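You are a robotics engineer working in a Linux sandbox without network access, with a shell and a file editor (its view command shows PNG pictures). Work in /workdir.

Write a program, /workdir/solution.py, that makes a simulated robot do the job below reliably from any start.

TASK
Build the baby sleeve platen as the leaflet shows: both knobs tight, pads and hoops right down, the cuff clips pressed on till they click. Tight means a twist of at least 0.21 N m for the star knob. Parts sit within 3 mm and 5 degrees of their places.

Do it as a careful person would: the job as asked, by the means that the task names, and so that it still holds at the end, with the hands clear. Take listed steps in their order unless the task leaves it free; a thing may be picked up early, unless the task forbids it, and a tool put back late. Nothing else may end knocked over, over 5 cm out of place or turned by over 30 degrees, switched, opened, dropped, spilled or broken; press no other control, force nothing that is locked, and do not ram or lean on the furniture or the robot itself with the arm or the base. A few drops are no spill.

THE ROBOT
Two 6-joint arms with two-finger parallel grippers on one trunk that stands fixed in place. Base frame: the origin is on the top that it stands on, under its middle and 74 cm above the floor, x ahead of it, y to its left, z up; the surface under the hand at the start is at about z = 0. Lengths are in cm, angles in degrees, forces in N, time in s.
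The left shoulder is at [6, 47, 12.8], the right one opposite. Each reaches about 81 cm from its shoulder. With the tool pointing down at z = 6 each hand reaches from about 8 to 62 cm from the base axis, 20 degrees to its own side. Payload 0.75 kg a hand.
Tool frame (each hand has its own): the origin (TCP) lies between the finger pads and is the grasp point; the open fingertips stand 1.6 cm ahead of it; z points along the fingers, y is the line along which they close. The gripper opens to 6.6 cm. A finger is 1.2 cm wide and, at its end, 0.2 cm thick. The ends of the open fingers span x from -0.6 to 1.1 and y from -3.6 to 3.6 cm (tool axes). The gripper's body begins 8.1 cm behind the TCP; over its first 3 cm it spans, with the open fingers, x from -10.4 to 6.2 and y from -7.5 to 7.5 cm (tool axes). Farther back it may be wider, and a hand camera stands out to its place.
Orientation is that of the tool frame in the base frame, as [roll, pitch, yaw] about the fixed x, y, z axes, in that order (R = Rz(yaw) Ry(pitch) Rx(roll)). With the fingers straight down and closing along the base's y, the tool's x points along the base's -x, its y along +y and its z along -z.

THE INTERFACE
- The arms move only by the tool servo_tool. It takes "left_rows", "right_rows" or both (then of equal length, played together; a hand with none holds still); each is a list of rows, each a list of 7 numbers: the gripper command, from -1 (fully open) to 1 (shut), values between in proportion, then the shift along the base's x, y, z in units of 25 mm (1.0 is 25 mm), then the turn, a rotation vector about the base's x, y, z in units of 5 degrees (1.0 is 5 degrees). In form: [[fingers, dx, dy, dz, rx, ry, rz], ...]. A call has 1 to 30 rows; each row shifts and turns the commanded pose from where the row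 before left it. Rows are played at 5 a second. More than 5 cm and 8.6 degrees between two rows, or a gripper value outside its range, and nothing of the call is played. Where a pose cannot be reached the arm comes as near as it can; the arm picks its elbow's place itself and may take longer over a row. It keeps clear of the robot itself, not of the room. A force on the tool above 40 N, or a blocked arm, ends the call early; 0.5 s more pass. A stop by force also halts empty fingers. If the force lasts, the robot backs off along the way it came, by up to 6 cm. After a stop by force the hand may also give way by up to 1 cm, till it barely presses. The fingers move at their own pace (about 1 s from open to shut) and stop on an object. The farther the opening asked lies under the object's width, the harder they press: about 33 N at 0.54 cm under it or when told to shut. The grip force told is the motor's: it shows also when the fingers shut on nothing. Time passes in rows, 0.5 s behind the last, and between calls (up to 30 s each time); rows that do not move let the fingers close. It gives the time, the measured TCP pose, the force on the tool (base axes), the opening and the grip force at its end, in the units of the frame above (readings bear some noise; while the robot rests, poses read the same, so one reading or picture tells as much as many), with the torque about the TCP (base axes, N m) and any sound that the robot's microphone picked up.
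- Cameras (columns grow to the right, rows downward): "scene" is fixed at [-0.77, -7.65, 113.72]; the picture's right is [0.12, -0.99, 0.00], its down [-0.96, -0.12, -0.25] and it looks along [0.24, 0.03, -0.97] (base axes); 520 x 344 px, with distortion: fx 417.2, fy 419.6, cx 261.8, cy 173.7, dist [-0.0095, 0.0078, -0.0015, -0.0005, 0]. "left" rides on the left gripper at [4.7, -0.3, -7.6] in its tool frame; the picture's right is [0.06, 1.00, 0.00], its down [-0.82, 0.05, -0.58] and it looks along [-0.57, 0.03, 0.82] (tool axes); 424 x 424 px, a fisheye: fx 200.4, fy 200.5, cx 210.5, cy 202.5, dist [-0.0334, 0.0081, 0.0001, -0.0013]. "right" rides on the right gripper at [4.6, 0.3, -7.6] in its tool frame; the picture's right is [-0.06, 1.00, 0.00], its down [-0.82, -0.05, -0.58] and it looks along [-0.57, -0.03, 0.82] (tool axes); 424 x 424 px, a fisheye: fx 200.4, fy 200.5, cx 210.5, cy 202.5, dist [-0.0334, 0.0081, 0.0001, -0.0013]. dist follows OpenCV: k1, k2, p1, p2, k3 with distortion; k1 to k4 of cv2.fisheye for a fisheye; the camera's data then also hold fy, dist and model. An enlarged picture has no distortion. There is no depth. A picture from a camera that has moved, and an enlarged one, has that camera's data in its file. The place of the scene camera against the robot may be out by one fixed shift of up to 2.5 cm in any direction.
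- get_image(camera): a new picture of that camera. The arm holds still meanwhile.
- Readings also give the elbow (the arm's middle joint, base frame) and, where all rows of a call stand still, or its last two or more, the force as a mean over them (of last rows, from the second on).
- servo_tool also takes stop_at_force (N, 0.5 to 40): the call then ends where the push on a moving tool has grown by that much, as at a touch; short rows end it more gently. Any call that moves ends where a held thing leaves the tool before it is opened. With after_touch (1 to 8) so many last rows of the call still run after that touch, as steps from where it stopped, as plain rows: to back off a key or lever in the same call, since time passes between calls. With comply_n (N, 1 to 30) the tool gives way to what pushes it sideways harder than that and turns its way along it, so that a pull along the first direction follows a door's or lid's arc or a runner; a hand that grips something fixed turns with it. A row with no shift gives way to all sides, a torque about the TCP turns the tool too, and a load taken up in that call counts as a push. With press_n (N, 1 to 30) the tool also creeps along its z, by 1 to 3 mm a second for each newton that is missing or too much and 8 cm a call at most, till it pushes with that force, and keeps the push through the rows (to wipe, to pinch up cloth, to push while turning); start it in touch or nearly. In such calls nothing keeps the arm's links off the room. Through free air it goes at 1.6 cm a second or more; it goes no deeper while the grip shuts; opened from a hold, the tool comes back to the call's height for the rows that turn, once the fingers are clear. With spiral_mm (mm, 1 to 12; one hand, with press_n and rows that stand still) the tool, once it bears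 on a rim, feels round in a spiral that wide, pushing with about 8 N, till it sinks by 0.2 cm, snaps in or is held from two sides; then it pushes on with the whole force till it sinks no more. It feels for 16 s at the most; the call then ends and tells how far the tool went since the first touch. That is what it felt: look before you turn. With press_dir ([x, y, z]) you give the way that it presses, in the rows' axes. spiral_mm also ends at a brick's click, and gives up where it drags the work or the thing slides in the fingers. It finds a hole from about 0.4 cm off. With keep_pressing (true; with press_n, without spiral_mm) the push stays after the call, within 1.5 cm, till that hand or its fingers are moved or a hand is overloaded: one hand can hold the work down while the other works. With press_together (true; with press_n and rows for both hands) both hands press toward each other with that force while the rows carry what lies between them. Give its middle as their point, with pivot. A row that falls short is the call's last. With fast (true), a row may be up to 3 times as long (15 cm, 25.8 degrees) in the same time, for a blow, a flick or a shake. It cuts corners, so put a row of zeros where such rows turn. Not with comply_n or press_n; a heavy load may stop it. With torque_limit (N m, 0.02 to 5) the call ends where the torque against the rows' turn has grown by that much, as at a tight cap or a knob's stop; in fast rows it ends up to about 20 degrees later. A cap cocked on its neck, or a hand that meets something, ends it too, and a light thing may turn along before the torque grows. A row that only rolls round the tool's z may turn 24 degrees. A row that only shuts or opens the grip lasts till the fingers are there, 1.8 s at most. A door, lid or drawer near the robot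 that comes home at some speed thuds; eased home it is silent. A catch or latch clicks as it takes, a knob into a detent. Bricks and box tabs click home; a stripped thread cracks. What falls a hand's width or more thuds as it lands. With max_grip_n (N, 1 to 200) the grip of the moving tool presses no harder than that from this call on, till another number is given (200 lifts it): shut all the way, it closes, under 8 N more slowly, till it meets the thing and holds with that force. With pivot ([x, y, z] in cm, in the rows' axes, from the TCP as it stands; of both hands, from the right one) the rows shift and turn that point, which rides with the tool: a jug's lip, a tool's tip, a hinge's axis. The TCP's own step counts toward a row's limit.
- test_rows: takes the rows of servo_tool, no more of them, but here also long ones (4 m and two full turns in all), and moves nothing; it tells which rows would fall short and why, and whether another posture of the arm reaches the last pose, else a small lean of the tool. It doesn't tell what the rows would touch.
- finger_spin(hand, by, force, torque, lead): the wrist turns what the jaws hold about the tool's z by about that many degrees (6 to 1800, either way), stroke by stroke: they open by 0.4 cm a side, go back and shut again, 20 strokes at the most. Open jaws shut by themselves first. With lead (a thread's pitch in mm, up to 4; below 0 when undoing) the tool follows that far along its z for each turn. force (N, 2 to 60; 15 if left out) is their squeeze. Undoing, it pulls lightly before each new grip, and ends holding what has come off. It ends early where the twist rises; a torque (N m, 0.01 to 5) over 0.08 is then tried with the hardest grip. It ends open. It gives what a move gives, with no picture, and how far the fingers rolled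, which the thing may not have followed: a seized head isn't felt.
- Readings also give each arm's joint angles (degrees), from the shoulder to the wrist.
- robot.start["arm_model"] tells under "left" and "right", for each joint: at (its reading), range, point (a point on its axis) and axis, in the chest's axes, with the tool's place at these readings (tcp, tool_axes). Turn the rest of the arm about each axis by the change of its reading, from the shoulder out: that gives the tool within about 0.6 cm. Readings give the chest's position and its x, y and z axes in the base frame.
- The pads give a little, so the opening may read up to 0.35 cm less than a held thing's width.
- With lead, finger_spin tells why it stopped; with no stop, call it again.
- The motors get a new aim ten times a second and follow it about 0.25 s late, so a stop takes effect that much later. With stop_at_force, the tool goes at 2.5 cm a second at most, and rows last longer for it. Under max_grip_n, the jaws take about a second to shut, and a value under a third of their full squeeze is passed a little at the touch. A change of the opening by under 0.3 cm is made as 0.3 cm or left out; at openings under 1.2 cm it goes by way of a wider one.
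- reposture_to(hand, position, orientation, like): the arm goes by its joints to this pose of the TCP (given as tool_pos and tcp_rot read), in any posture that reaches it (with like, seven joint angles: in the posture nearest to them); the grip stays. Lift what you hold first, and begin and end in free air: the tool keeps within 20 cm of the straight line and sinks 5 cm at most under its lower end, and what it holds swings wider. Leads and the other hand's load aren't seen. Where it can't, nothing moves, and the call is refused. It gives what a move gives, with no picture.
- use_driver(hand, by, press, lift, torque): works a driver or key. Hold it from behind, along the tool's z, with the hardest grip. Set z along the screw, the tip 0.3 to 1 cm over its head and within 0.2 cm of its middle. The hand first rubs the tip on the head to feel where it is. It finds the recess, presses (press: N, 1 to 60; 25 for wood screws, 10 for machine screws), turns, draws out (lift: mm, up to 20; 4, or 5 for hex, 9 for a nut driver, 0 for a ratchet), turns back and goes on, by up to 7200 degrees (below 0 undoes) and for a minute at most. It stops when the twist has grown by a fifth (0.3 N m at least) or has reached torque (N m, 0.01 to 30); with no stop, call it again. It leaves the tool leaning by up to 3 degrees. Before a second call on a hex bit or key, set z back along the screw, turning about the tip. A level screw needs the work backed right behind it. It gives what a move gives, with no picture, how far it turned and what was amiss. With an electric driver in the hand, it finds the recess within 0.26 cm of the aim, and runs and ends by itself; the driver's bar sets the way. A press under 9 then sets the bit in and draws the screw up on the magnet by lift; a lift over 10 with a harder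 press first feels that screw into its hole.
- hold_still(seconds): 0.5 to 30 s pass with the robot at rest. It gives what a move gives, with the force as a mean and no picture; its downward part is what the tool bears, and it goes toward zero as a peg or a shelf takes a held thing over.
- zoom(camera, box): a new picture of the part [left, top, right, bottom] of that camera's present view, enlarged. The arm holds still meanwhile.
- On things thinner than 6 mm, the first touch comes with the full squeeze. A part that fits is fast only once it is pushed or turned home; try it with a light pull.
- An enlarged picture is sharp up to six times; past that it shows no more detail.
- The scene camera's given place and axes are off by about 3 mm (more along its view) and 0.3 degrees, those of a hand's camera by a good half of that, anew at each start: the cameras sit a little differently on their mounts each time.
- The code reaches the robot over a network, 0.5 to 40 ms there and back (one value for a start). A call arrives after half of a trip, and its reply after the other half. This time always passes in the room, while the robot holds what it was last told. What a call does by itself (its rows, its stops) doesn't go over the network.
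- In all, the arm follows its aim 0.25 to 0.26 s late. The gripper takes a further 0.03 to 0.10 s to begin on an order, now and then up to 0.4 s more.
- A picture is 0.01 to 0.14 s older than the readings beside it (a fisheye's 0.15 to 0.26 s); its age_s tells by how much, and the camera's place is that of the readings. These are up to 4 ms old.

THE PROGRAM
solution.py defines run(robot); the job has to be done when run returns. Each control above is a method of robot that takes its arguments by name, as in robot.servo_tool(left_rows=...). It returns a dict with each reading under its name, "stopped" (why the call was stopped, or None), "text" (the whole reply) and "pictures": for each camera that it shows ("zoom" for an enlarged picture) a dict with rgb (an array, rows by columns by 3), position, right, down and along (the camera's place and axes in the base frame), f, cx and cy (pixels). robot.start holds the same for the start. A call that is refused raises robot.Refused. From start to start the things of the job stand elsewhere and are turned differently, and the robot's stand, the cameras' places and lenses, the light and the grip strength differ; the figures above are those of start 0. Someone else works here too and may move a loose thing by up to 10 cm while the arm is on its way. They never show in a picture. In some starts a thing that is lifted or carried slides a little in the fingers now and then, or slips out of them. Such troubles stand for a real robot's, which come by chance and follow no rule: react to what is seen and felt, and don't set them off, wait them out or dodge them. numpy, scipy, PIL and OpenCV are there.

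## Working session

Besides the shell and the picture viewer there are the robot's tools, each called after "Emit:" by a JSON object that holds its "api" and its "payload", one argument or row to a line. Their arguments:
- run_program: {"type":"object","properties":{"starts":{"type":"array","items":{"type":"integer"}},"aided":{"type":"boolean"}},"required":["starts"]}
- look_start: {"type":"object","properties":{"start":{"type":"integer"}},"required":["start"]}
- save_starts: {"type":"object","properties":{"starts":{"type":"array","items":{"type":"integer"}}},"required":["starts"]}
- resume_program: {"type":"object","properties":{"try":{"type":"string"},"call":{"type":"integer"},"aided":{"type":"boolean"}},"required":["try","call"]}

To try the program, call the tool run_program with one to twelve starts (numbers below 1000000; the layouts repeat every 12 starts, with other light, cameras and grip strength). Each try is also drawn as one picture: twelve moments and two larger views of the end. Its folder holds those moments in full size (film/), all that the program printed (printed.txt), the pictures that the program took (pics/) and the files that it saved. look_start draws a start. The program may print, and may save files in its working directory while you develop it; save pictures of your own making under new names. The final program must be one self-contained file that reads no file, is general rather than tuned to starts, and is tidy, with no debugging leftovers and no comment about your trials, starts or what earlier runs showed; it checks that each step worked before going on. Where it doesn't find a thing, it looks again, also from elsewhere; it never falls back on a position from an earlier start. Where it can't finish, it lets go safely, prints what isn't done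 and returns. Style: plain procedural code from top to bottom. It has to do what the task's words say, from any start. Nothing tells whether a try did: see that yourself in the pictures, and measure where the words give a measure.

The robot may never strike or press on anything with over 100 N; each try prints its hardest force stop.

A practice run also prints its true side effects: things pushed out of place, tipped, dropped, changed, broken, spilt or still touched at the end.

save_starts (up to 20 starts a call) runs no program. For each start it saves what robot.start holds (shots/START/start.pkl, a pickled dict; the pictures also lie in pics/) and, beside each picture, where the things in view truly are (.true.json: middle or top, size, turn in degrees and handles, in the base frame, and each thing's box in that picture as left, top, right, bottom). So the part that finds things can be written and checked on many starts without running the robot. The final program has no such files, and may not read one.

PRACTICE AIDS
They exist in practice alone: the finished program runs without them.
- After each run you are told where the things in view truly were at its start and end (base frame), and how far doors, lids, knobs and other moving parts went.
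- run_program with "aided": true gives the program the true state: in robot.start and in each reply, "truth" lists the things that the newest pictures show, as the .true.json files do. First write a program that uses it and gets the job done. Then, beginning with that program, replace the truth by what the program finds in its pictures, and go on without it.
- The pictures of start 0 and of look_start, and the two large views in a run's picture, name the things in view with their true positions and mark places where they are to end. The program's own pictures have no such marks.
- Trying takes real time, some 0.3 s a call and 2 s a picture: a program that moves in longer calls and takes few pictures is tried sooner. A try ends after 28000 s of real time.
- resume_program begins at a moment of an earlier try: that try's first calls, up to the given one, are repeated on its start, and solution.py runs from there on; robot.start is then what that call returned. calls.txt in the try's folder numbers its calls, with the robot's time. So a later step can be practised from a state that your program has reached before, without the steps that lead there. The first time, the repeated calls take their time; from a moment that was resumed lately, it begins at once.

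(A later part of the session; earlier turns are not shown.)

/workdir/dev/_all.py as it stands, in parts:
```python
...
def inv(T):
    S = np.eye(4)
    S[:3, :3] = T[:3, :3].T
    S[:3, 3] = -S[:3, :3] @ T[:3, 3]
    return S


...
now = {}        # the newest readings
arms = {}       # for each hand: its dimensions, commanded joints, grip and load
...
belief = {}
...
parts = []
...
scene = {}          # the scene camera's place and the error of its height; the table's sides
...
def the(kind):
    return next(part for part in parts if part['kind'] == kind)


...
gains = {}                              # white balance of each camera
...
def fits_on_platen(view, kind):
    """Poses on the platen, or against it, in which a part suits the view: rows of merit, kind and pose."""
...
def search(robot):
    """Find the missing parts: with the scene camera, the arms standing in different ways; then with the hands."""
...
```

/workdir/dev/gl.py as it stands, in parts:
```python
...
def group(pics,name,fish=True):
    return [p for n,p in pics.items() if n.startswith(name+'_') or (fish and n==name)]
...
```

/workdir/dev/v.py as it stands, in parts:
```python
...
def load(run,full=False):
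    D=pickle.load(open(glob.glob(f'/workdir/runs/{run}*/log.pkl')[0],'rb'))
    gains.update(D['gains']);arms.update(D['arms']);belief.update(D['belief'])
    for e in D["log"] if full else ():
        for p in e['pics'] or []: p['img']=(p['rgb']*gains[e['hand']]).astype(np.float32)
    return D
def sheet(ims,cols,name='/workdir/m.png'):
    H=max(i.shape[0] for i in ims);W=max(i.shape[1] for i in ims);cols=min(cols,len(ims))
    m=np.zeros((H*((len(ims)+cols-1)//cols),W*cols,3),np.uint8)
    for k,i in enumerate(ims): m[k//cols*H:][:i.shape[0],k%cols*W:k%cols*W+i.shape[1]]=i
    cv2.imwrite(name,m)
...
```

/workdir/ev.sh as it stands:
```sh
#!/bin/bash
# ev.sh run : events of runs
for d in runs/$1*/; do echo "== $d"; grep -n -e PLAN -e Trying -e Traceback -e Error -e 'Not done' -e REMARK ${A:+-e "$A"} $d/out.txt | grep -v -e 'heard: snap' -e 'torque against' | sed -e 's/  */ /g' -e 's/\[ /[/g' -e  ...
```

```bash
cd /workdir; A=astray W=200 ./ev.sh 049
```

```text
== runs/049_start48/
30: astray hoop [(np.float32(0.82), array([31.9, -8.3, 6.1]), 2), (np.float32(0.8), array([32. , -8.2, 5.9]), 4), (np.float32(0.8), array([32., -8., 6.]), 3), (np.float32(0.79), array([31.9, -8.4, 6. ; 41: astray hoop [(np.float32(0.75), array([24.1, -6.5, 6.1]), 1)]; 52: astray hoop [(np.float32(0.85), array([36. , -15.8, 2.5]), 44), (np.float32(0.74), array([35.7, -14.7, 2.6]), 63), (np.float32(0.67), array([37.4, -17.6, 2.6]), 60)]; 63: astray hoop [(np.float32(0.79), array([36.3, -14.9, 2.6]), 89), (np.float32(0.71), array([35.9, -14.7, 2.9]), 69), (np.float32(0.7), array([33.3, -7.3, 6.3]), 1)]; 75: astray hoop [(np.float32(0.97), array([23.7, -6. , 6. ]), 7), (np.float32(0.94), array([23.6, -6.5, 5.7]), 6)]; 80:hoop R 0 t2259.0; 111:Trying again: the fingers missed the hoop; 
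143: astray hoop [(np.float32(0.83), array([32. , -7.9, 5.9]), 3), (np.float32(0.83), array([32., -8., 6.]), 3), (np.float32(0.83), array([31.9, -7.9, 6.1]), 2), (np.float32(0.8), array([31.9, -5.8, 6; 154: astray hoop [(np.float32(0.73), array([36.4, -18.1, 2.5]), 62)]; 165: astray hoop [(np.float32(0.79), array([35.6, -15.9, 2.5]), 45)]; 176: astray hoop [(np.float32(0.76), array([33. , -7.3, 5.7]), 5), (np.float32(0.72), array([35.9, -14.7, 2.8]), 68), (np.float32(0.71), array([33.4, -7.4, 6.6]), 2)]; 188: astray hoop [(np.float32(0.91), array([23.7, -5.8, 6.1]), 7), (np.float32(0.72), array([23.6, -6.8, 5.7]), 4)]; 199: astray hoop [(np.float32(0.79), array([28.3, -0.8, 3. ]), 87), (np.float32(0.74), array([31.9, -8.5, 6. ]), 3), (np.float32(0.71), array([31.9, -8.9, 6.2]), 2)]; 211: astray hoop [(np.float32(0.92), array([34.2, -20.1, 1.9]), 24), (np.float32(0.78), array([36.1, -5.3, 3.2]), 66)]; 231: astray hoop [(np.float32(0.84), array([31.9, -7.8, 5.8]), 5), (np.float32(0.77), array([32. , -8.1, 5.7]), 7)]; 242: astray hoop [(np.float32(0.8), array([31.8, -7.4, 6.3]), 4), (np.float32(0.79), array([31.9, -7.4, 5.9]), 2), (np.float32(0.7), array([35.6, -18.2, 2.7]), 60)]; 251: astray hoop []; 266:hoop R 7 t2478.6; 278:Trying again: the hoop is not where it was; 
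310: astray hoop [(np.float32(0.81), array([32. , -7.9, 5.9]), 3), (np.float32(0.81), array([32. , -7.9, 6. ]), 4), (np.float32(0.81), array([31.9, -8.1, 6.2]), 2), (np.float32(0.79), array([37.2, -17; 321: astray hoop [(np.float32(0.82), array([36.2, -18.1, 2.5]), 62), (np.float32(0.81), array([24. , -6.4, 5.9]), 3), (np.float32(0.8), array([24. , -6.4, 6. ]), 2)]; 332: astray hoop [(np.float32(0.75), array([35.4, -16.1, 2.8]), 38)]; 343: astray hoop [(np.float32(0.98), array([36.5, -14.8, 2.4]), 88), (np.float32(0.77), array([34.3, -17.2, 2.6]), 67), (np.float32(0.71), array([35.8, -14.7, 2.8]), 68), (np.float32(0.7), array([32.9; 348:hoop R 42 >[25.9 -48. 2.3] 102.7 t 2563.2; 366: REMARK R [46. 18. 96. -0. 66. -151.] [0. 0.3 0.6 -0.2 -0.3 0.2] stopped in row 1 (right hand): the force on the tool passed its limit at 41 N ; 
367:Trying again: stopped in row 1 (R hand): the force on the tool passed its limit at 41 N ; 
399: astray hoop [(np.float32(0.85), array([31.9, -7.9, 5.9]), 4), (np.float32(0.82), array([31.9, -8.2, 6.1]), 3), (np.float32(0.81), array([31.9, -7.9, 6. ]), 3), (np.float32(0.79), array([31.8, -5.; 410: astray hoop []; 421: astray hoop []; 432: astray hoop [(np.float32(0.85), array([36.2, -14.3, 2.5]), 83), (np.float32(0.68), array([36.6, -14.7, 2.6]), 87), (np.float32(0.58), array([35.8, -14.6, 2.8]), 68)]; 444: astray hoop [(np.float32(0.88), array([23.6, -6.4, 5.8]), 4), (np.float32(0.69), array([23.6, -6.8, 5.8]), 4)]; 455: astray hoop [(np.float32(1.02), array([36.5, -14.8, 3.4]), 85), (np.float32(0.67), array([36.8, -14.6, 2.9]), 69)]; 460:hoop R 60 >[25.9 -48. 2.3] 102.7 t 2698.9; 490:Trying again: the fingers missed the hoop; 
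522: astray hoop [(np.float32(0.85), array([31.9, -7.8, 5.8]), 6), (np.float32(0.83), array([31.9, -7.9, 6.1]), 1), (np.float32(0.82), array([31.9, -7.9, 6. ]), 3), (np.float32(0.77), array([32. , -5.; 533: astray hoop [(np.float32(0.76), array([24.1, -6.4, 6. ]), 2), (np.float32(0.72), array([36. , -18. , 2.4]), 62), (np.float32(0.6), array([23.8, -6.9, 5.4]), 5), (np.float32(0.58), array([34.3, -1; 544: astray hoop [(np.float32(0.47), array([35.4, -15.8, 2.9]), 39)]; 555: astray hoop [(np.float32(0.82), array([33.2, -2.7, 6.4]), 9), (np.float32(0.43), array([35.7, -14.3, 2.8]), 70)]; 567: astray hoop [(np.float32(0.92), array([23.8, -5.6, 6.3]), 7), (np.float32(0.69), array([23.6, -6.9, 5.7]), 5)]; 578: astray hoop [(np.float32(0.84), array([36.4, -14.5, 3.3]), 85)]; 590: astray hoop [(np.float32(0.73), array([41.7, -12.2, 3. ]), 8), (np.float32(0.72), array([41.1, -14.3, 1.8]), 7), (np.float32(0.65), array([36.3, -10.3, 3.2]), 58)]; 610: astray hoop [(np.float32(0.8), array([31.9, -7.8, 5.8]), 6), (np.float32(0.78), array([31.9, -7.8, 5.7]), 6)]; 621: astray hoop [(np.float32(0.77), array([31.8, -7.3, 6. ]), 1), (np.float32(0.76), array([31.9, -7.3, 5.8]), 5), (np.float32(0.72), array([35.4, -18. , 2.6]), 61)]; 630: astray hoop []; 645:hoop R 2 t2922.6; 655:Trying again: the hoop is not where it was; 
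687: astray hoop [(np.float32(0.81), array([31.9, -7.8, 5.9]), 6), (np.float32(0.8), array([31.9, -7.9, 6. ]), 4), (np.float32(0.49), array([38. , -17. , 2.5]), 61)]; 698: astray hoop [(np.float32(0.68), array([36. , -17.9, 2.5]), 61), (np.float32(0.61), array([23.8, -6.9, 5.4]), 6)]; 709: astray hoop [(np.float32(0.55), array([35.9, -15.2, 3.1]), 65), (np.float32(0.44), array([35.8, -15.6, 2.6]), 44)]; 720: astray hoop [(np.float32(0.7), array([33.1, -7.3, 6. ]), 2), (np.float32(0.51), array([36.2, -14.5, 2.5]), 88), (np.float32(0.41), array([35.7, -14.3, 2.8]), 70)]; 732: astray hoop [(np.float32(0.9), array([23.7, -5.5, 6.3]), 7), (np.float32(0.83), array([23.7, -4.5, 6. ]), 1), (np.float32(0.69), array([23.6, -6.8, 5.8]), 4)]; 743: astray hoop []; 755: astray hoop [(np.float32(0.81), array([35.7, -4.5, 3. ]), 65), (np.float32(0.66), array([42.2, -14. , 1.8]), 6), (np.float32(0.66), array([42.5, -11.9, 2.9]), 8)]; 766: astray hoop []; 777: astray hoop [(np.float32(0.82), array([31.9, -7.7, 5.9]), 5), (np.float32(0.75), array([31.3, -17.3, 2.8]), 46)]; 788: astray hoop [(np.float32(0.78), array([31.9, -7.3, 5.9]), 4), (np.float32(0.69), array([34.8, -18.3, 2.6]), 61)]; 797: astray hoop []; 812:hoop R 8 t3124.0; 821:Trying again: the hoop is not where it was; 
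853: astray hoop [(np.float32(0.83), array([32. , -7.7, 5.9]), 5), (np.float32(0.82), array([32. , -7.8, 5.9]), 4), (np.float32(0.74), array([32.1, -3.2, 5.9]), 4), (np.float32(0.66), array([37.4, -17; 864: astray hoop [(np.float32(0.78), array([24.1, -6.2, 6.1]), 2), (np.float32(0.77), array([24.1, -6.2, 6.2]), 1), (np.float32(0.69), array([35.9, -18. , 2.4]), 62), (np.float32(0.49), array([34.4, -; 875: astray hoop [(np.float32(0.56), array([34.1, -16. , 2.5]), 47), (np.float32(0.56), array([36.7, -17.3, 2.6]), 61), (np.float32(0.54), array([35.1, -15.6, 2.6]), 45)]; 886: astray hoop [(np.float32(0.83), array([33.1, -2.5, 6.2]), 8), (np.float32(0.48), array([36. , -15. , 2.2]), 57), (np.float32(0.45), array([36.2, -14.5, 2.8]), 88), (np.float32(0.43), array([35.6,; 898: astray hoop [(np.float32(0.91), array([23.7, -5.7, 6.2]), 7), (np.float32(0.7), array([23.6, -6.8, 5.7]), 5)]; 909: astray hoop [(np.float32(0.81), array([36.3, -14.6, 3.4]), 87), (np.float32(0.57), array([36.7, -14.3, 2.9]), 69)]; 930: astray hoop []; 941: astray hoop [(np.float32(0.79), array([31.9, -7.8, 5.8]), 5)]; 952: astray hoop [(np.float32(0.8), array([31.9, -7.3, 5.8]), 4), (np.float32(0.79), array([31.8, -7.4, 6. ]), 1), (np.float32(0.7), array([35. , -18.2, 2.6]), 62)]; 961: astray hoop []; 976:hoop R 9 t3325.1; 987:Trying again: the hoop is not where it was; 
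1019: astray hoop [(np.float32(0.76), array([31.9, -7.8, 5.9]), 5), (np.float32(0.76), array([31.9, -7.8, 6. ]), 3), (np.float32(0.76), array([31.9, -7.9, 6.1]), 1), (np.float32(0.74), array([32. , -5; 1030: astray hoop [(np.float32(0.68), array([36.3, -17.7, 2.5]), 61)]; 1042: astray hoop []; 1053: astray hoop [(np.float32(0.89), array([32.6, -1.8, 5.1]), 3), (np.float32(0.83), array([33.1, -2.6, 6.3]), 8), (np.float32(0.45), array([36.3, -14.5, 2.7]), 87), (np.float32(0.44), array([35.6, ; 1065: astray hoop [(np.float32(0.83), array([23.6, -6.6, 5.8]), 4), (np.float32(0.67), array([23.5, -6.7, 5.7]), 6)]; 1076: astray hoop []; 1088: astray hoop [(np.float32(0.71), array([41.2, -14.3, 1.8]), 6), (np.float32(0.7), array([36. , -4.5, 3.1]), 66)]; 1099: astray hoop []; 1110: astray hoop [(np.float32(0.81), array([31.9, -7.8, 5.8]), 7), (np.float32(0.81), array([31.9, -7.8, 5.7]), 7)]; 1121: astray hoop [(np.float32(0.77), array([31.9, -7.6, 5.8]), 5), (np.float32(0.76), array([31.8, -7.4, 6. ]), 1), (np.float32(0.75), array([34.9, -18.2, 2.6]), 62)]; 1130: astray hoop []; 1145:hoop R 1 t3532.6; 1154:Trying again: the hoop is not where it was; 
1186: astray hoop [(np.float32(0.82), array([32. , -7.9, 5.8]), 6), (np.float32(0.81), array([31.9, -7.9, 6. ]), 4), (np.float32(0.76), array([32. , -5.7, 6.1]), 2), (np.float32(0.76), array([31.9, -5; 1197: astray hoop [(np.float32(0.75), array([24.1, -6.4, 6. ]), 1), (np.float32(0.72), array([35.9, -17.8, 2.6]), 61), (np.float32(0.52), array([34.4, -14.8, 3.1]), 63)]; 1208: astray hoop [(np.float32(0.61), array([34.1, -15.9, 2.4]), 50)]; 1219: astray hoop [(np.float32(0.55), array([38. , -17.1, 2.9]), 82), (np.float32(0.47), array([36.3, -14.5, 2.7]), 87), (np.float32(0.44), array([35.6, -14.3, 2.8]), 70)]; 1231: astray hoop [(np.float32(0.9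), array([23.7, -5.6, 6.3]), 7), (np.float32(0.63), array([23.6, -6.8, 5.8]), 5)]; 1242: astray hoop [(np.float32(0.73), array([31.9, -8.3, 5.8]), 7), (np.float32(0.56), array([36.5, -14.1, 2.9]), 89)]; 1254: astray hoop []; 1265: astray hoop []; 1275: astray hoop [(np.float32(0.8), array([31.9, -7.8, 5.8]), 6)]; 1286: astray hoop [(np.float32(0.79), array([31.9, -7.3, 6. ]), 1), (np.float32(0.79), array([31.9, -7.3, 5.8]), 4), (np.float32(0.68), array([34.9, -18.2, 2.6]), 61)]; 1298: astray hoop []; 1313:hoop R 0 t3743.0; 1323:Trying again: the hoop is not where it was; 
1355: astray hoop [(np.float32(0.83), array([31.9, -7.8, 5.8]), 5), (np.float32(0.83), array([31.9, -7.8, 5.9]), 4), (np.float32(0.49), array([37.7, -17. , 2.7]), 60), (np.float32(0.48), array([36.5, ; 1366: astray hoop [(np.float32(0.7), array([36. , -17.8, 2.6]), 61), (np.float32(0.62), array([23.7, -7.6, 5. ]), 8), (np.float32(0.5), array([34.5, -14.7, 3.1]), 63)]; 1377: astray hoop [(np.float32(0.47), array([36.2, -15.3, 2.6]), 46)]; 1388: astray hoop [(np.float32(0.44), array([35.9, -14.3, 2.7]), 86), (np.float32(0.41), array([35.6, -14.4, 2.8]), 70)]; 1400: astray hoop [(np.float32(0.71), array([23.6, -6.7, 5.7]), 5)]; 1411: astray hoop [(np.float32(0.54), array([36.7, -14.3, 2.9]), 69), (np.float32(0.38), array([36.4, -15.1, 3.7]), 59)]; 1423: astray hoop [(np.float32(0.67), array([43.1, -11.3, 3.1]), 6)]; 1434: astray hoop []; 1445: astray hoop [(np.float32(0.8), array([31.9, -7.8, 5.8]), 4), (np.float32(0.8), array([31.9, -7.8, 5.7]), 6)]; 1456: astray hoop [(np.float32(0.78), array([31.8, -7.4, 6. ]), 1), (np.float32(0.78), array([31.9, -7.3, 5.8]), 4)]; 1465: astray hoop []; 1480:hoop R 7 t3949.8; 1509:Trying again: the fingers missed the hoop; 
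1541: astray hoop [(np.float32(0.77), array([32.1, -3.4, 5.9]), 4), (np.float32(0.74), array([32.1, -3.4, 6. ]), 4), (np.float32(0.65), array([31.9, -7.8, 5.9]), 5), (np.float32(0.65), array([32. , -7; 1552: astray hoop [(np.float32(0.78), array([24.1, -6.2, 6.1]), 2), (np.float32(0.73), array([38.7, -16.7, 2.6]), 61)]; 1564: astray hoop [(np.float32(0.6), array([36.5, -17.5, 2.7]), 62), (np.float32(0.43), array([36.6, -15.3, 2.6]), 44)]; 1575: astray hoop [(np.float32(0.91), array([32.7, -2. , 5.2]), 4), (np.float32(0.49), array([35.9, -15. , 2.2]), 57), (np.float32(0.42), array([35.7, -14.3, 2.8]), 70), (np.float32(0.4), array([36.2,; 1587: astray hoop [(np.float32(0.88), array([23.7, -5.7, 6.1]), 8), (np.float32(0.67), array([23.6, -6.8, 5.6]), 7)]; 1598: astray hoop []; 1610: astray hoop [(np.float32(0.73), array([35.7, -4. , 3.1]), 63)]; 1621: astray hoop []; 1632: astray hoop [(np.float32(0.66), array([31.9, -7.7, 5.8]), 6)]; 1643: astray hoop [(np.float32(0.69), array([34.9, -18.2, 2.7]), 61), (np.float32(0.65), array([31.9, -7.4, 5.9]), 1), (np.float32(0.63), array([31.9, -7.3, 5.8]), 4)]; 1652: astray hoop []; 1667:hoop L 9 t4173.3; 1681:Trying again: the hoop is not where it was; 
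1713: astray hoop [(np.float32(0.66), array([31.9, -7.8, 5.9]), 5), (np.float32(0.66), array([31.9, -7.8, 5.9]), 5), (np.float32(0.52), array([33.9, -15. , 3.1]), 63), (np.float32(0.51), array([37.7, ; 1724: astray hoop []; 1736: astray hoop []; 1747: astray hoop [(np.float32(0.57), array([33.1, -7. , 6.1]), 3), (np.float32(0.47), array([36.3, -14.5, 2.7]), 87), (np.float32(0.43), array([35.7, -14.3, 2.8]), 70)]; 1759: astray hoop [(np.float32(0.93), array([23.7, -5.7, 6.2]), 7), (np.float32(0.68), array([23.6, -6.8, 5.7]), 5)]; 1770: astray hoop [(np.float32(0.75), array([36.3, -13.5, 3.1]), 86)]; 1782: astray hoop [(np.float32(0.76), array([35.8, -4.4, 3.3]), 63), (np.float32(0.71), array([42.1, -13.9, 1.8]), 6), (np.float32(0.7), array([41.6, -15.7, 1.3]), 4), (np.float32(0.68), array([41.3, ; 1803: astray hoop [(np.float32(0.66), array([31.9, -7.7, 5.8]), 6), (np.float32(0.65), array([32. , -7.8, 5.7]), 7), (np.float32(0.56), array([33.8, -16.4, 2.7]), 45)]; 1814: astray hoop [(np.float32(0.65), array([31.9, -7.3, 5.9]), 2)]; 1826: astray hoop []; 1841:hoop R 2 t4388.1; 1871:Trying again: the fingers missed the hoop; 
1903: astray hoop [(np.float32(0.68), array([31.9, -7.7, 5.9]), 5), (np.float32(0.68), array([32. , -7.7, 5.9]), 5)]; 1914: astray hoop [(np.float32(0.72), array([36. , -17.9, 2.6]), 61), (np.float32(0.64), array([24.1, -6.2, 6.2]), 1)]; 1925: astray hoop [(np.float32(0.55), array([36.6, -17.3, 2.6]), 62)]; 1936: astray hoop [(np.float32(0.68), array([36.2, -14.1, 2.6]), 84), (np.float32(0.52), array([37.8, -17.2, 2.9]), 83), (np.float32(0.48), array([36.3, -14.5, 2.6]), 88), (np.float32(0.43), array([35; 1948: astray hoop [(np.float32(0.93), array([23.8, -5.6, 6.3]), 7), (np.float32(0.55), array([23.6, -6.7, 5.7]), 5)]; 1959: astray hoop [(np.float32(0.78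), array([27.4, -0.8, 2.8]), 89), (np.float32(0.54), array([36.8, -14.3, 2.9]), 69)]; 1971: astray hoop [(np.float32(0.71), array([42.2, -12.1, 2.8]), 7), (np.float32(0.67), array([41.7, -14.3, 1.7]), 6), (np.float32(0.64), array([36. , -9.9, 3.1]), 89)]; 1982: astray hoop []; 1993: astray hoop [(np.float32(0.74), array([30.6, -17.8, 2.6]), 45), (np.float32(0.64), array([31.9, -7.7, 5.8]), 6)]; 2004: astray hoop [(np.float32(0.66), array([35.6, -18. , 2.5]), 62), (np.float32(0.66), array([31.9, -7.3, 6. ]), 1), (np.float32(0.62), array([31.9, -7.9, 5.6]), 7)]; 2013: astray hoop []; 2028:hoop R 8 t4605.4; 2037:Trying again: the hoop is not where it was; 
2069: astray hoop [(np.float32(0.67), array([32. , -7.8, 5.9]), 5), (np.float32(0.66), array([32. , -7.8, 5.8]), 6), (np.float32(0.39), array([35.9, -14.2, 2.7]), 66)]; 2080: astray hoop [(np.float32(0.67), array([24.2, -6.2, 6.3]), 1), (np.float32(0.64), array([24.1, -6.3, 6. ]), 2), (np.float32(0.52), array([34.4, -14.9, 2.8]), 64)]; 2092: astray hoop []; 2103: astray hoop [(np.float32(0.82), array([33.1, -2.5, 6.2]), 8), (np.float32(0.72), array([35.7, -14.7, 2.9]), 87), (np.float32(0.64), array([37.8, -18. , 2.9]), 85), (np.float32(0.43), array([35.6; 2115: astray hoop [(np.float32(0.77), array([23.7, -5.9, 6.1]), 6), (np.float32(0.57), array([23.6, -6.8, 5.7]), 5)]; 2126: astray hoop [(np.float32(0.55), array([36.7, -14.3, 2.9]), 69)]; 2138: astray hoop [(np.float32(0.75), array([35.7, -4.1, 3.1]), 63), (np.float32(0.74), array([41.9, -12.1, 3. ]), 7), (np.float32(0.7), array([41.9, -14.3, 1.7]), 6)]; 2159: astray hoop [(np.float32(0.65), array([32. , -7.8, 5.7]), 7), (np.float32(0.63), array([31.9, -7.8, 5.8]), 4)]; 2170: astray hoop [(np.float32(0.66), array([35.4, -18. , 2.7]), 61), (np.float32(0.65), array([31.9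, -7.3, 6. ]), 1), (np.float32(0.65), array([31.9, -7.3, 5.8]), 4)]; 2179: astray hoop []; 2194:hoop L 1 t4811.9; 2206:Trying again: the hoop is not where it was; 
2238: astray hoop [(np.float32(0.62), array([31.9, -7.8, 5.8]), 6), (np.float32(0.61), array([31.9, -7.8, 6. ]), 3), (np.float32(0.52), array([37.3, -17.2, 2.5]), 62), (np.float32(0.35), array([36. , ; 2249: astray hoop [(np.float32(0.71), array([35.9, -17.9, 2.5]), 61), (np.float32(0.66), array([24.2, -6.1, 6.3]), 1), (np.float32(0.64), array([24. , -6.2, 6. ]), 2)]; 2260: astray hoop [(np.float32(0.63), array([36.6, -17.5, 2.6]), 62), (np.float32(0.58), array([35.7, -15.7, 2.6]), 43)]; 2271: astray hoop [(np.float32(0.84), array([33.3, -2.7, 6.6]), 9), (np.float32(0.53), array([37.3, -17.3, 2.9]), 84), (np.float32(0.47), array([36.3, -14.5, 2.7]), 87), (np.float32(0.41), array([35.7; 2283: astray hoop [(np.float32(0.75), array([23.7, -6.4, 5.9]), 4), (np.float32(0.52), array([23.6, -6.8, 5.7]), 4)]; 2294: astray hoop [(np.float32(0.86), array([36.4, -14.6, 3.4]), 87), (np.float32(0.57), array([36.7, -14.3, 2.9]), 69)]; 2306: astray hoop [(np.float32(0.66), array([41.8, -15.5, 0.9]), 4)]; 2318: astray hoop []; 2329: astray hoop [(np.float32(0.63), array([31.9, -7.8, 5.8]), 6), (np.float32(0.62), array([31.9, -7.8, 5.7]), 5)]; 2340: astray hoop [(np.float32(0.66), array([31.9, -7.3, 5.9]), 1), (np.float32(0.65), array([31.9, -7.3, 5.8]), 4)]; 2349: astray hoop []; 2364:hoop R 63 >[25.9 -48. 2.3] 102.7 t 5027.8; 2393:Trying again: the fingers missed the hoop; 
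2425: astray hoop [(np.float32(0.65), array([32. , -7.8, 5.9]), 4), (np.float32(0.63), array([31.9, -7.9, 6. ]), 3), (np.float32(0.34), array([36.2, -13.9, 2.9]), 62)]; 2436: astray hoop [(np.float32(0.63), array([24. , -6.4, 6. ]), 1), (np.float32(0.51), array([23.8, -6.8, 5.4]), 5), (np.float32(0.5), array([34.3, -14.8, 3. ]), 64)]; 2447: astray hoop []; 2458: astray hoop [(np.float32(0.8), array([33.2, -2.6, 6.3]), 8), (np.float32(0.58), array([35.5, -14.1, 2.7]), 73), (np.float32(0.46), array([35.4, -14.6, 2.5]), 90)]; 2470: astray hoop [(np.float32(0.86), array([23.7, -4. , 6.1]), 1), (np.float32(0.76), array([23.7, -5.6, 6.2]), 7), (np.float32(0.53), array([23.6, -6.7, 5.7]), 4)]; 2481: astray hoop [(np.float32(0.86), array([33.5, -15.8, 3.4]), 87), (np.float32(0.72), array([36.4, -14.2, 3.4]), 86)]; 2493: astray hoop [(np.float32(1.01), array([38.9, -15.4, 2. ]), 42), (np.float32(0.81), array([35.6, -4.8, 3. ]), 64), (np.float32(0.72), array([43.3, -8.5, 4.7]), 4), (np.float32(0.66), array([42.2,; 2498:hoop L 53 >[20.4 37. 2.3] 106.4 t 5182.2; 2511:Trying again: the hoop is not where it was; 
2543: astray hoop [(np.float32(0.78), array([31.9, -5.2, 6.6]), 7), (np.float32(0.77), array([32. , -5.5, 6. ]), 3), (np.float32(0.73), array([32. , -3.8, 6. ]), 3), (np.float32(0.65), array([31.9, -7; 2554: astray hoop [(np.float32(0.63), array([24.2, -6.1, 6.3]), 1), (np.float32(0.63), array([24. , -6.4, 5.9]), 3)]; 2565: astray hoop [(np.float32(0.67), array([36.2, -13.6, 2.9]), 63), (np.float32(0.32), array([35.7, -15. , 2.8]), 47)]; 2576: astray hoop [(np.float32(0.82), array([33.2, -2.7, 6.4]), 9), (np.float32(0.56), array([35.6, -14.1, 2.8]), 73), (np.float32(0.27), array([36.1, -14.4, 2.7]), 87)]; 2588: astray hoop [(np.float32(0.79), array([23.7, -5.9, 6.1]), 6), (np.float32(0.53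), array([23.6, -6.8, 5.7]), 7)]; 2599: astray hoop [(np.float32(0.8), array([33. , -16. , 3.5]), 86), (np.float32(0.67), array([37.7, -18.5, 3. ]), 88), (np.float32(0.4), array([36.8, -13.7, 3. ]), 88)]; 2611: astray hoop [(np.float32(0.7), array([35.7, -4.1, 3. ]), 65), (np.float32(0.68), array([43.1, -8.5, 4.8]), 3), (np.float32(0.66), array([43.4, -10.3, 3.2]), 13)]; 2631: astray hoop [(np.float32(0.64), array([31.9, -7.7, 5.7]), 5)]; 2642: astray hoop [(np.float32(0.65), array([31.9, -7.3, 6. ]), 0), (np.float32(0.64), array([31.9, -7.3, 5.8]), 5)]; 2651: astray hoop []; 2666:hoop R 1 t5414.4; 2677:Trying again: the hoop is not where it was; 
2709: astray hoop [(np.float32(0.8), array([32. , -5.9, 6. ]), 3), (np.float32(0.76), array([31.9, -5.2, 6.6]), 6), (np.float32(0.66), array([31.9, -8. , 6.2]), 1), (np.float32(0.65), array([31.9, -7.; 2720: astray hoop [(np.float32(0.65), array([35.9, -17.7, 2.6]), 61), (np.float32(0.46), array([23.9, -6.7, 5.6]), 4), (np.float32(0.46), array([23.8, -6.8, 5.5]), 5)]; 2731: astray hoop [(np.float32(0.6), array([34.9, -14.3, 2.9]), 61), (np.float32(0.4), array([35. , -15.3, 2.7]), 47)]; 2742: astray hoop [(np.float32(0.65), array([35.1, -14.7, 2.5]), 90), (np.float32(0.58), array([35.6, -14. , 2.8]), 73), (np.float32(0.58), array([33.2, -7. , 6.1]), 2)]; 2754: astray hoop [(np.float32(0.78), array([23.7, -5.7, 6.2]), 7), (np.float32(0.51), array([23.6, -6.7, 5.7]), 5)]; 2765: astray hoop [(np.float32(0.74), array([32.8, -16.1, 3.4]), 85), (np.float32(0.7), array([36.3, -14.2, 3.4]), 85)]; 2777: astray hoop []; 2788: astray hoop []; 2799: astray hoop [(np.float32(0.67), array([27.5, -0.9, 2.9]), 85), (np.float32(0.66), array([31.9, -7.7, 5.8]), 5), (np.float32(0.64), array([31.9, -7.7, 5.6]), 6)]; 2810: astray hoop [(np.float32(0.77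), array([35.5, -17.9, 2.5]), 62), (np.float32(0.63), array([31.9, -7.3, 5.9]), 2), (np.float32(0.63), array([23.7, -6.3, 6. ]), 1)]; 2819: astray hoop []; 2834:hoop R 9 t5632.5; 2846:Trying again: the hoop is not where it was; 
2878: astray hoop [(np.float32(0.6), array([31.9, -7.8, 6. ]), 3), (np.float32(0.6), array([31.9, -8. , 5.9]), 4), (np.float32(0.38), array([36.8, -17.3, 2.5]), 62), (np.float32(0.28), array([36.6, -1; 2889: astray hoop [(np.float32(0.63), array([36. , -17.7, 2.6]), 62), (np.float32(0.6), array([24. , -6.4, 6. ]), 1), (np.float32(0.6), array([24.1, -6.2, 6.2]), 1)]; 2900: astray hoop [(np.float32(0.49), array([35.7, -14. , 3.1]), 58), (np.float32(0.27), array([36.1, -14.9, 2.7]), 46)]; 2911: astray hoop [(np.float32(0.58), array([31.7, -7.7, 4.6]), 18), (np.float32(0.57), array([35.5, -14.1, 2.8]), 73), (np.float32(0.26), array([35.8, -14.4, 2.6]), 88)]; 2923: astray hoop [(np.float32(0.78), array([23.7, -5.7, 6.2]), 7), (np.float32(0.71), array([27.6, -2.6, 2.9]), 81), (np.float32(0.58), array([23.6, -6.6, 5.8]), 4)]; 2934: astray hoop [(np.float32(0.84), array([33.6, -15.7, 3.4]), 87), (np.float32(0.39), array([36.8, -13.7, 2.9]), 89)]; 2946: astray hoop [(np.float32(0.67), array([42.6, -10.8, 3.1]), 10), (np.float32(0.65), array([43.2, -10.5, 3.5]), 14), (np.float32(0.65), array([42.1, -12.9, 2. ]), 9)]; 2957: astray hoop []; 2968: astray hoop [(np.float32(0.62), array([31.9, -7.7, 5.7]), 5), (np.float32(0.62), array([31.9, -7.7, 5.8]), 5)]; 2979: astray hoop [(np.float32(0.72), array([36.2, -17.5, 2.4]), 63), (np.float32(0.63), array([31.9, -7.3, 5.8]), 4), (np.float32(0.63), array([31.8, -7.4, 6. ]), 1)]; 2991: astray hoop []; 3006:hoop R 62 >[26. -41.4 2.3] 103.0 t 5856.0; 3034:Trying again: the hand can't get to the hoop; 
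3066: astray hoop [(np.float32(0.6), array([31.9, -7.7, 6. ]), 4), (np.float32(0.6), array([31.9, -7.7, 6.1]), 3), (np.float32(0.29), array([36.6, -15.2, 2.5]), 44)]; 3077: astray hoop [(np.float32(0.65), array([35.9, -17.7, 2.6]), 61), (np.float32(0.46), array([23.8, -6.8, 5.4]), 6), (np.float32(0.28), array([36.5, -15.2, 2.6]), 45)]; 3088: astray hoop [(np.float32(0.35), array([36.1, -13.8, 2.8]), 63), (np.float32(0.26), array([36.1, -15.1, 2.7]), 45)]; 3099: astray hoop [(np.float32(0.83), array([33.2, -2.5, 6.4]), 9), (np.float32(0.63), array([33. , -7.3, 6. ]), 3), (np.float32(0.54), array([35.6, -14. , 2.8]), 73), (np.float32(0.27), array([35.9, ; 3111: astray hoop [(np.float32(0.85), array([23.7, -4.3, 6. ]), 2), (np.float32(0.84), array([23.7, -4.1, 6.2]), 0), (np.float32(0.74), array([23.8, -5.6, 6.2]), 7), (np.float32(0.51), array([23.6, -6; 3122: astray hoop [(np.float32(0.72), array([36.3, -14.2, 3.4]), 85), (np.float32(0.65), array([32.7, -16.1, 3.4]), 86)]; 3134: astray hoop [(np.float32(0.99), array([42.8, -13.4, 2.1]), 41), (np.float32(0.73), array([43.3, -8.5, 4.7]), 4), (np.float32(0.7), array([38.2, -17.2, 1.2]), 2), (np.float32(0.68), array([35.6, ; 3139:hoop L 49 >[20.4 37. 2.3] 104.4 t 6019.7; 3149:Trying again: the hoop is not where it was; 
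3153:Not done: 2 of the hoops, not built in or not seen to be home; 3154:Not done: 2 of the clips, not built in or not seen to be home; 
```

```bash
cd /workdir && ls -la runs/049_start48/log.pkl && cat > dev/x49.py <<'E'
exec(open('/workdir/dev/v.py').read().split("if __name__")[0])
import re
D=load('049_start48')
L=open('/workdir/runs/049_start48/out.txt').read().split('\n')
recs=[];last=None
for n,l in enumerate(L[:266]):
    if 'orient platen' in l: last=int(re.search(r'rec (\d+)',L[n+1]).group(1))
    if 'astray' in l and n>112: recs.append(last)
print(recs,[(k,m[0]) for k,m in enumerate(D['marks'][:3])])
pickle.dump(dict(views=[D['log'][r] for r in recs],mark=D['marks'][1][2],gains=D['gains']),open('/workdir/dev/v49.pkl','wb'))
E
python3 dev/x49.py; cat > dev/t49.py <<'E'
import time
exec(open('/workdir/dev/v.py').read().split("if __name__")[0])
D=pickle.load(open('/workdir/dev/v49.pkl','rb'));gains.update(D['gains'])
M=pickle.loads(D['mark']);parts[:]=M['parts'];belief.update(M['belief']);arms.update(M['arms']);scene.update(M['scene']);now.update(M['now'])
views=[]
for e in D['views']:
    for p in e['pics']: p['img']=(p['rgb']*gains[e['hand']]).astype(np.float32)
    views.append(dict(pics=e['pics'],platen=e['fits'][0][1]@inv(the('base')['pose'])))
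E
cat > dev/t49a.py <<'E'
exec(open('/workdir/dev/t49.py').read())
sheet([cv2.resize(v['pics'][0]['rgb'][:,:,::-1],None,fx=.75,fy=.75,interpolation=cv2.INTER_AREA) for v in views],4)
import io,contextlib
with contextlib.redirect_stdout(io.StringIO()): F=[fits_on_platen(v,'hoop') for v in views]
pickle.dump(F,open('/workdir/dev/f49.pkl','wb'));print([len(f) for f in F])
E
time python3 dev/t49a.py
```

```text
-rw-r--r-- 1 agent agent 189462080 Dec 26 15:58 runs/049_start48/log.pkl
[25, 27, 29, 31, 33, 35, 37, 41, 43, 45] [(0, 'hoop'), (1, 'hoop'), (2, 'hoop')]
[7, 1, 1, 4, 2, 1, 3, 4, 3, 0]
real	0m29.489s
user	0m38.654s
sys	0m0.973s
```

View /workdir/m.png

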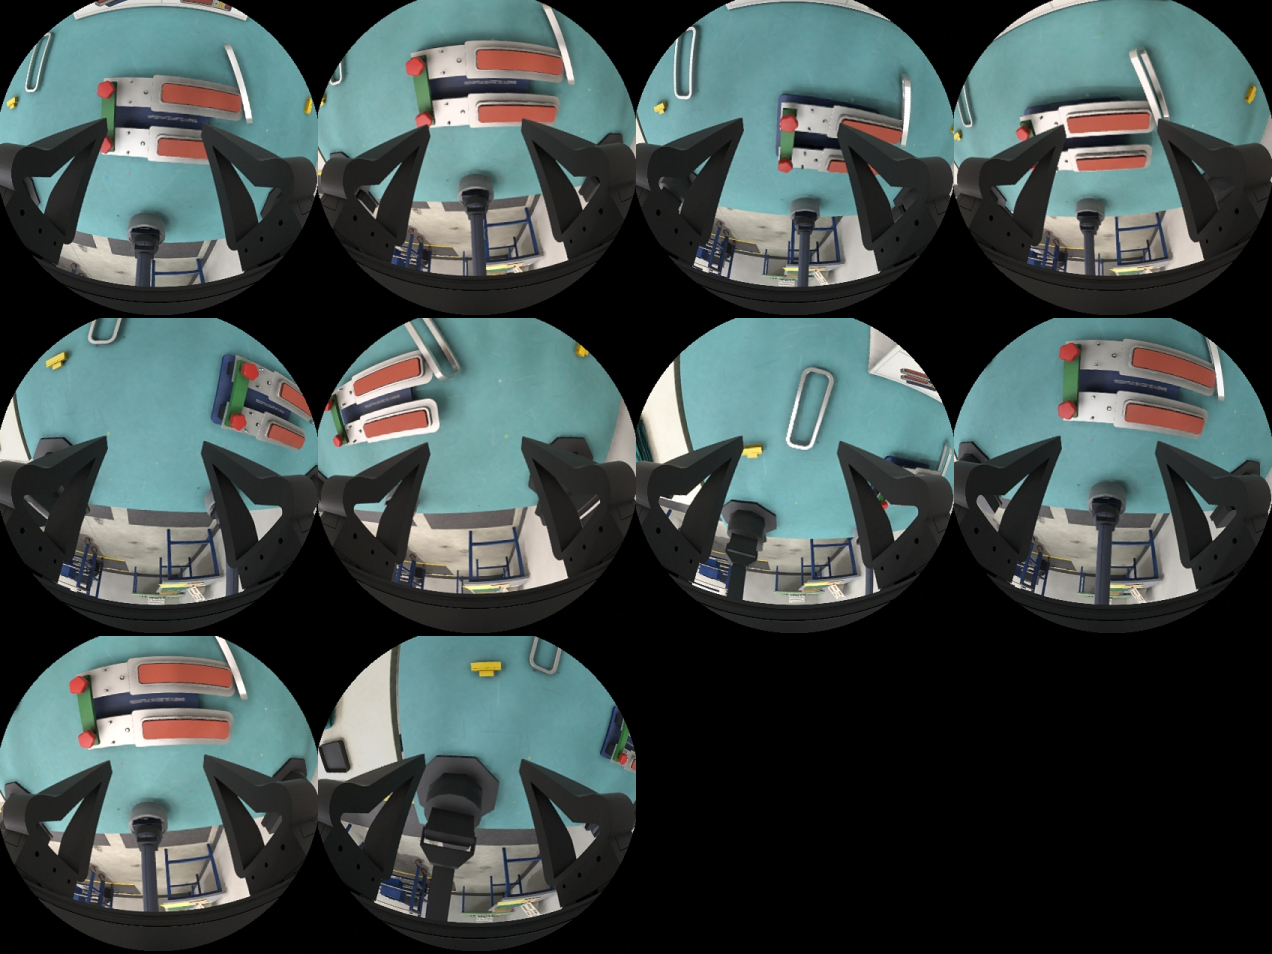

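```bash
cd /workdir; ls; wc -l src/*; cat build.sh; cat dev/opt.py; cat dev/e14.py | head -60
```

```text
__pycache__
brief.sh
build.sh
dev
ev.sh
m.png
m1.png
m2.png
m_det.png
m_scene.png
mont.py
pics
pl.sh
runs
seg.sh
seg2.sh
shots
sims.sh
solution.py
src
start0
    81 src/00_head.py
   185 src/10_shapes.py
   357 src/20_vision.py
   292 src/30_arm.py
   204 src/40_world.py
   443 src/50_look.py
   425 src/60_plan.py
   415 src/70_act.py
   143 src/80_job.py
  2545 total
#!/bin/bash
# build.sh devfile : dev build;  build.sh : final build
cd /workdir
if [ -n "$1" ]; then cat src/[0-9]*.py dev/hook.py "$@" > solution.py; else cat src/[0-9]*.py | grep -v '# dev$' > solution.py; fi
python3 -m py_compile solution.py && python3 -m pyflakes solution.py 2>/dev/null; wc -l solution.py
PATIENCE = 20
job = run


def run(robot):
    import sys
    global set_up
    robot = Counted(robot)
    out, sys.stdout = sys.stdout, open('out.txt', 'w', buffering=1)
    if 'STATE' in globals():
        set_up = restore
    try:
        job(robot)
    except Stop:
        pass
    finally:
        save()
        sys.stdout = out
        print('next', next_kind(), [(p['kind'], p['tries']) for p in parts if p['kind'] in RULES and not (p['home'] and p['tries'] == 1)])
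```

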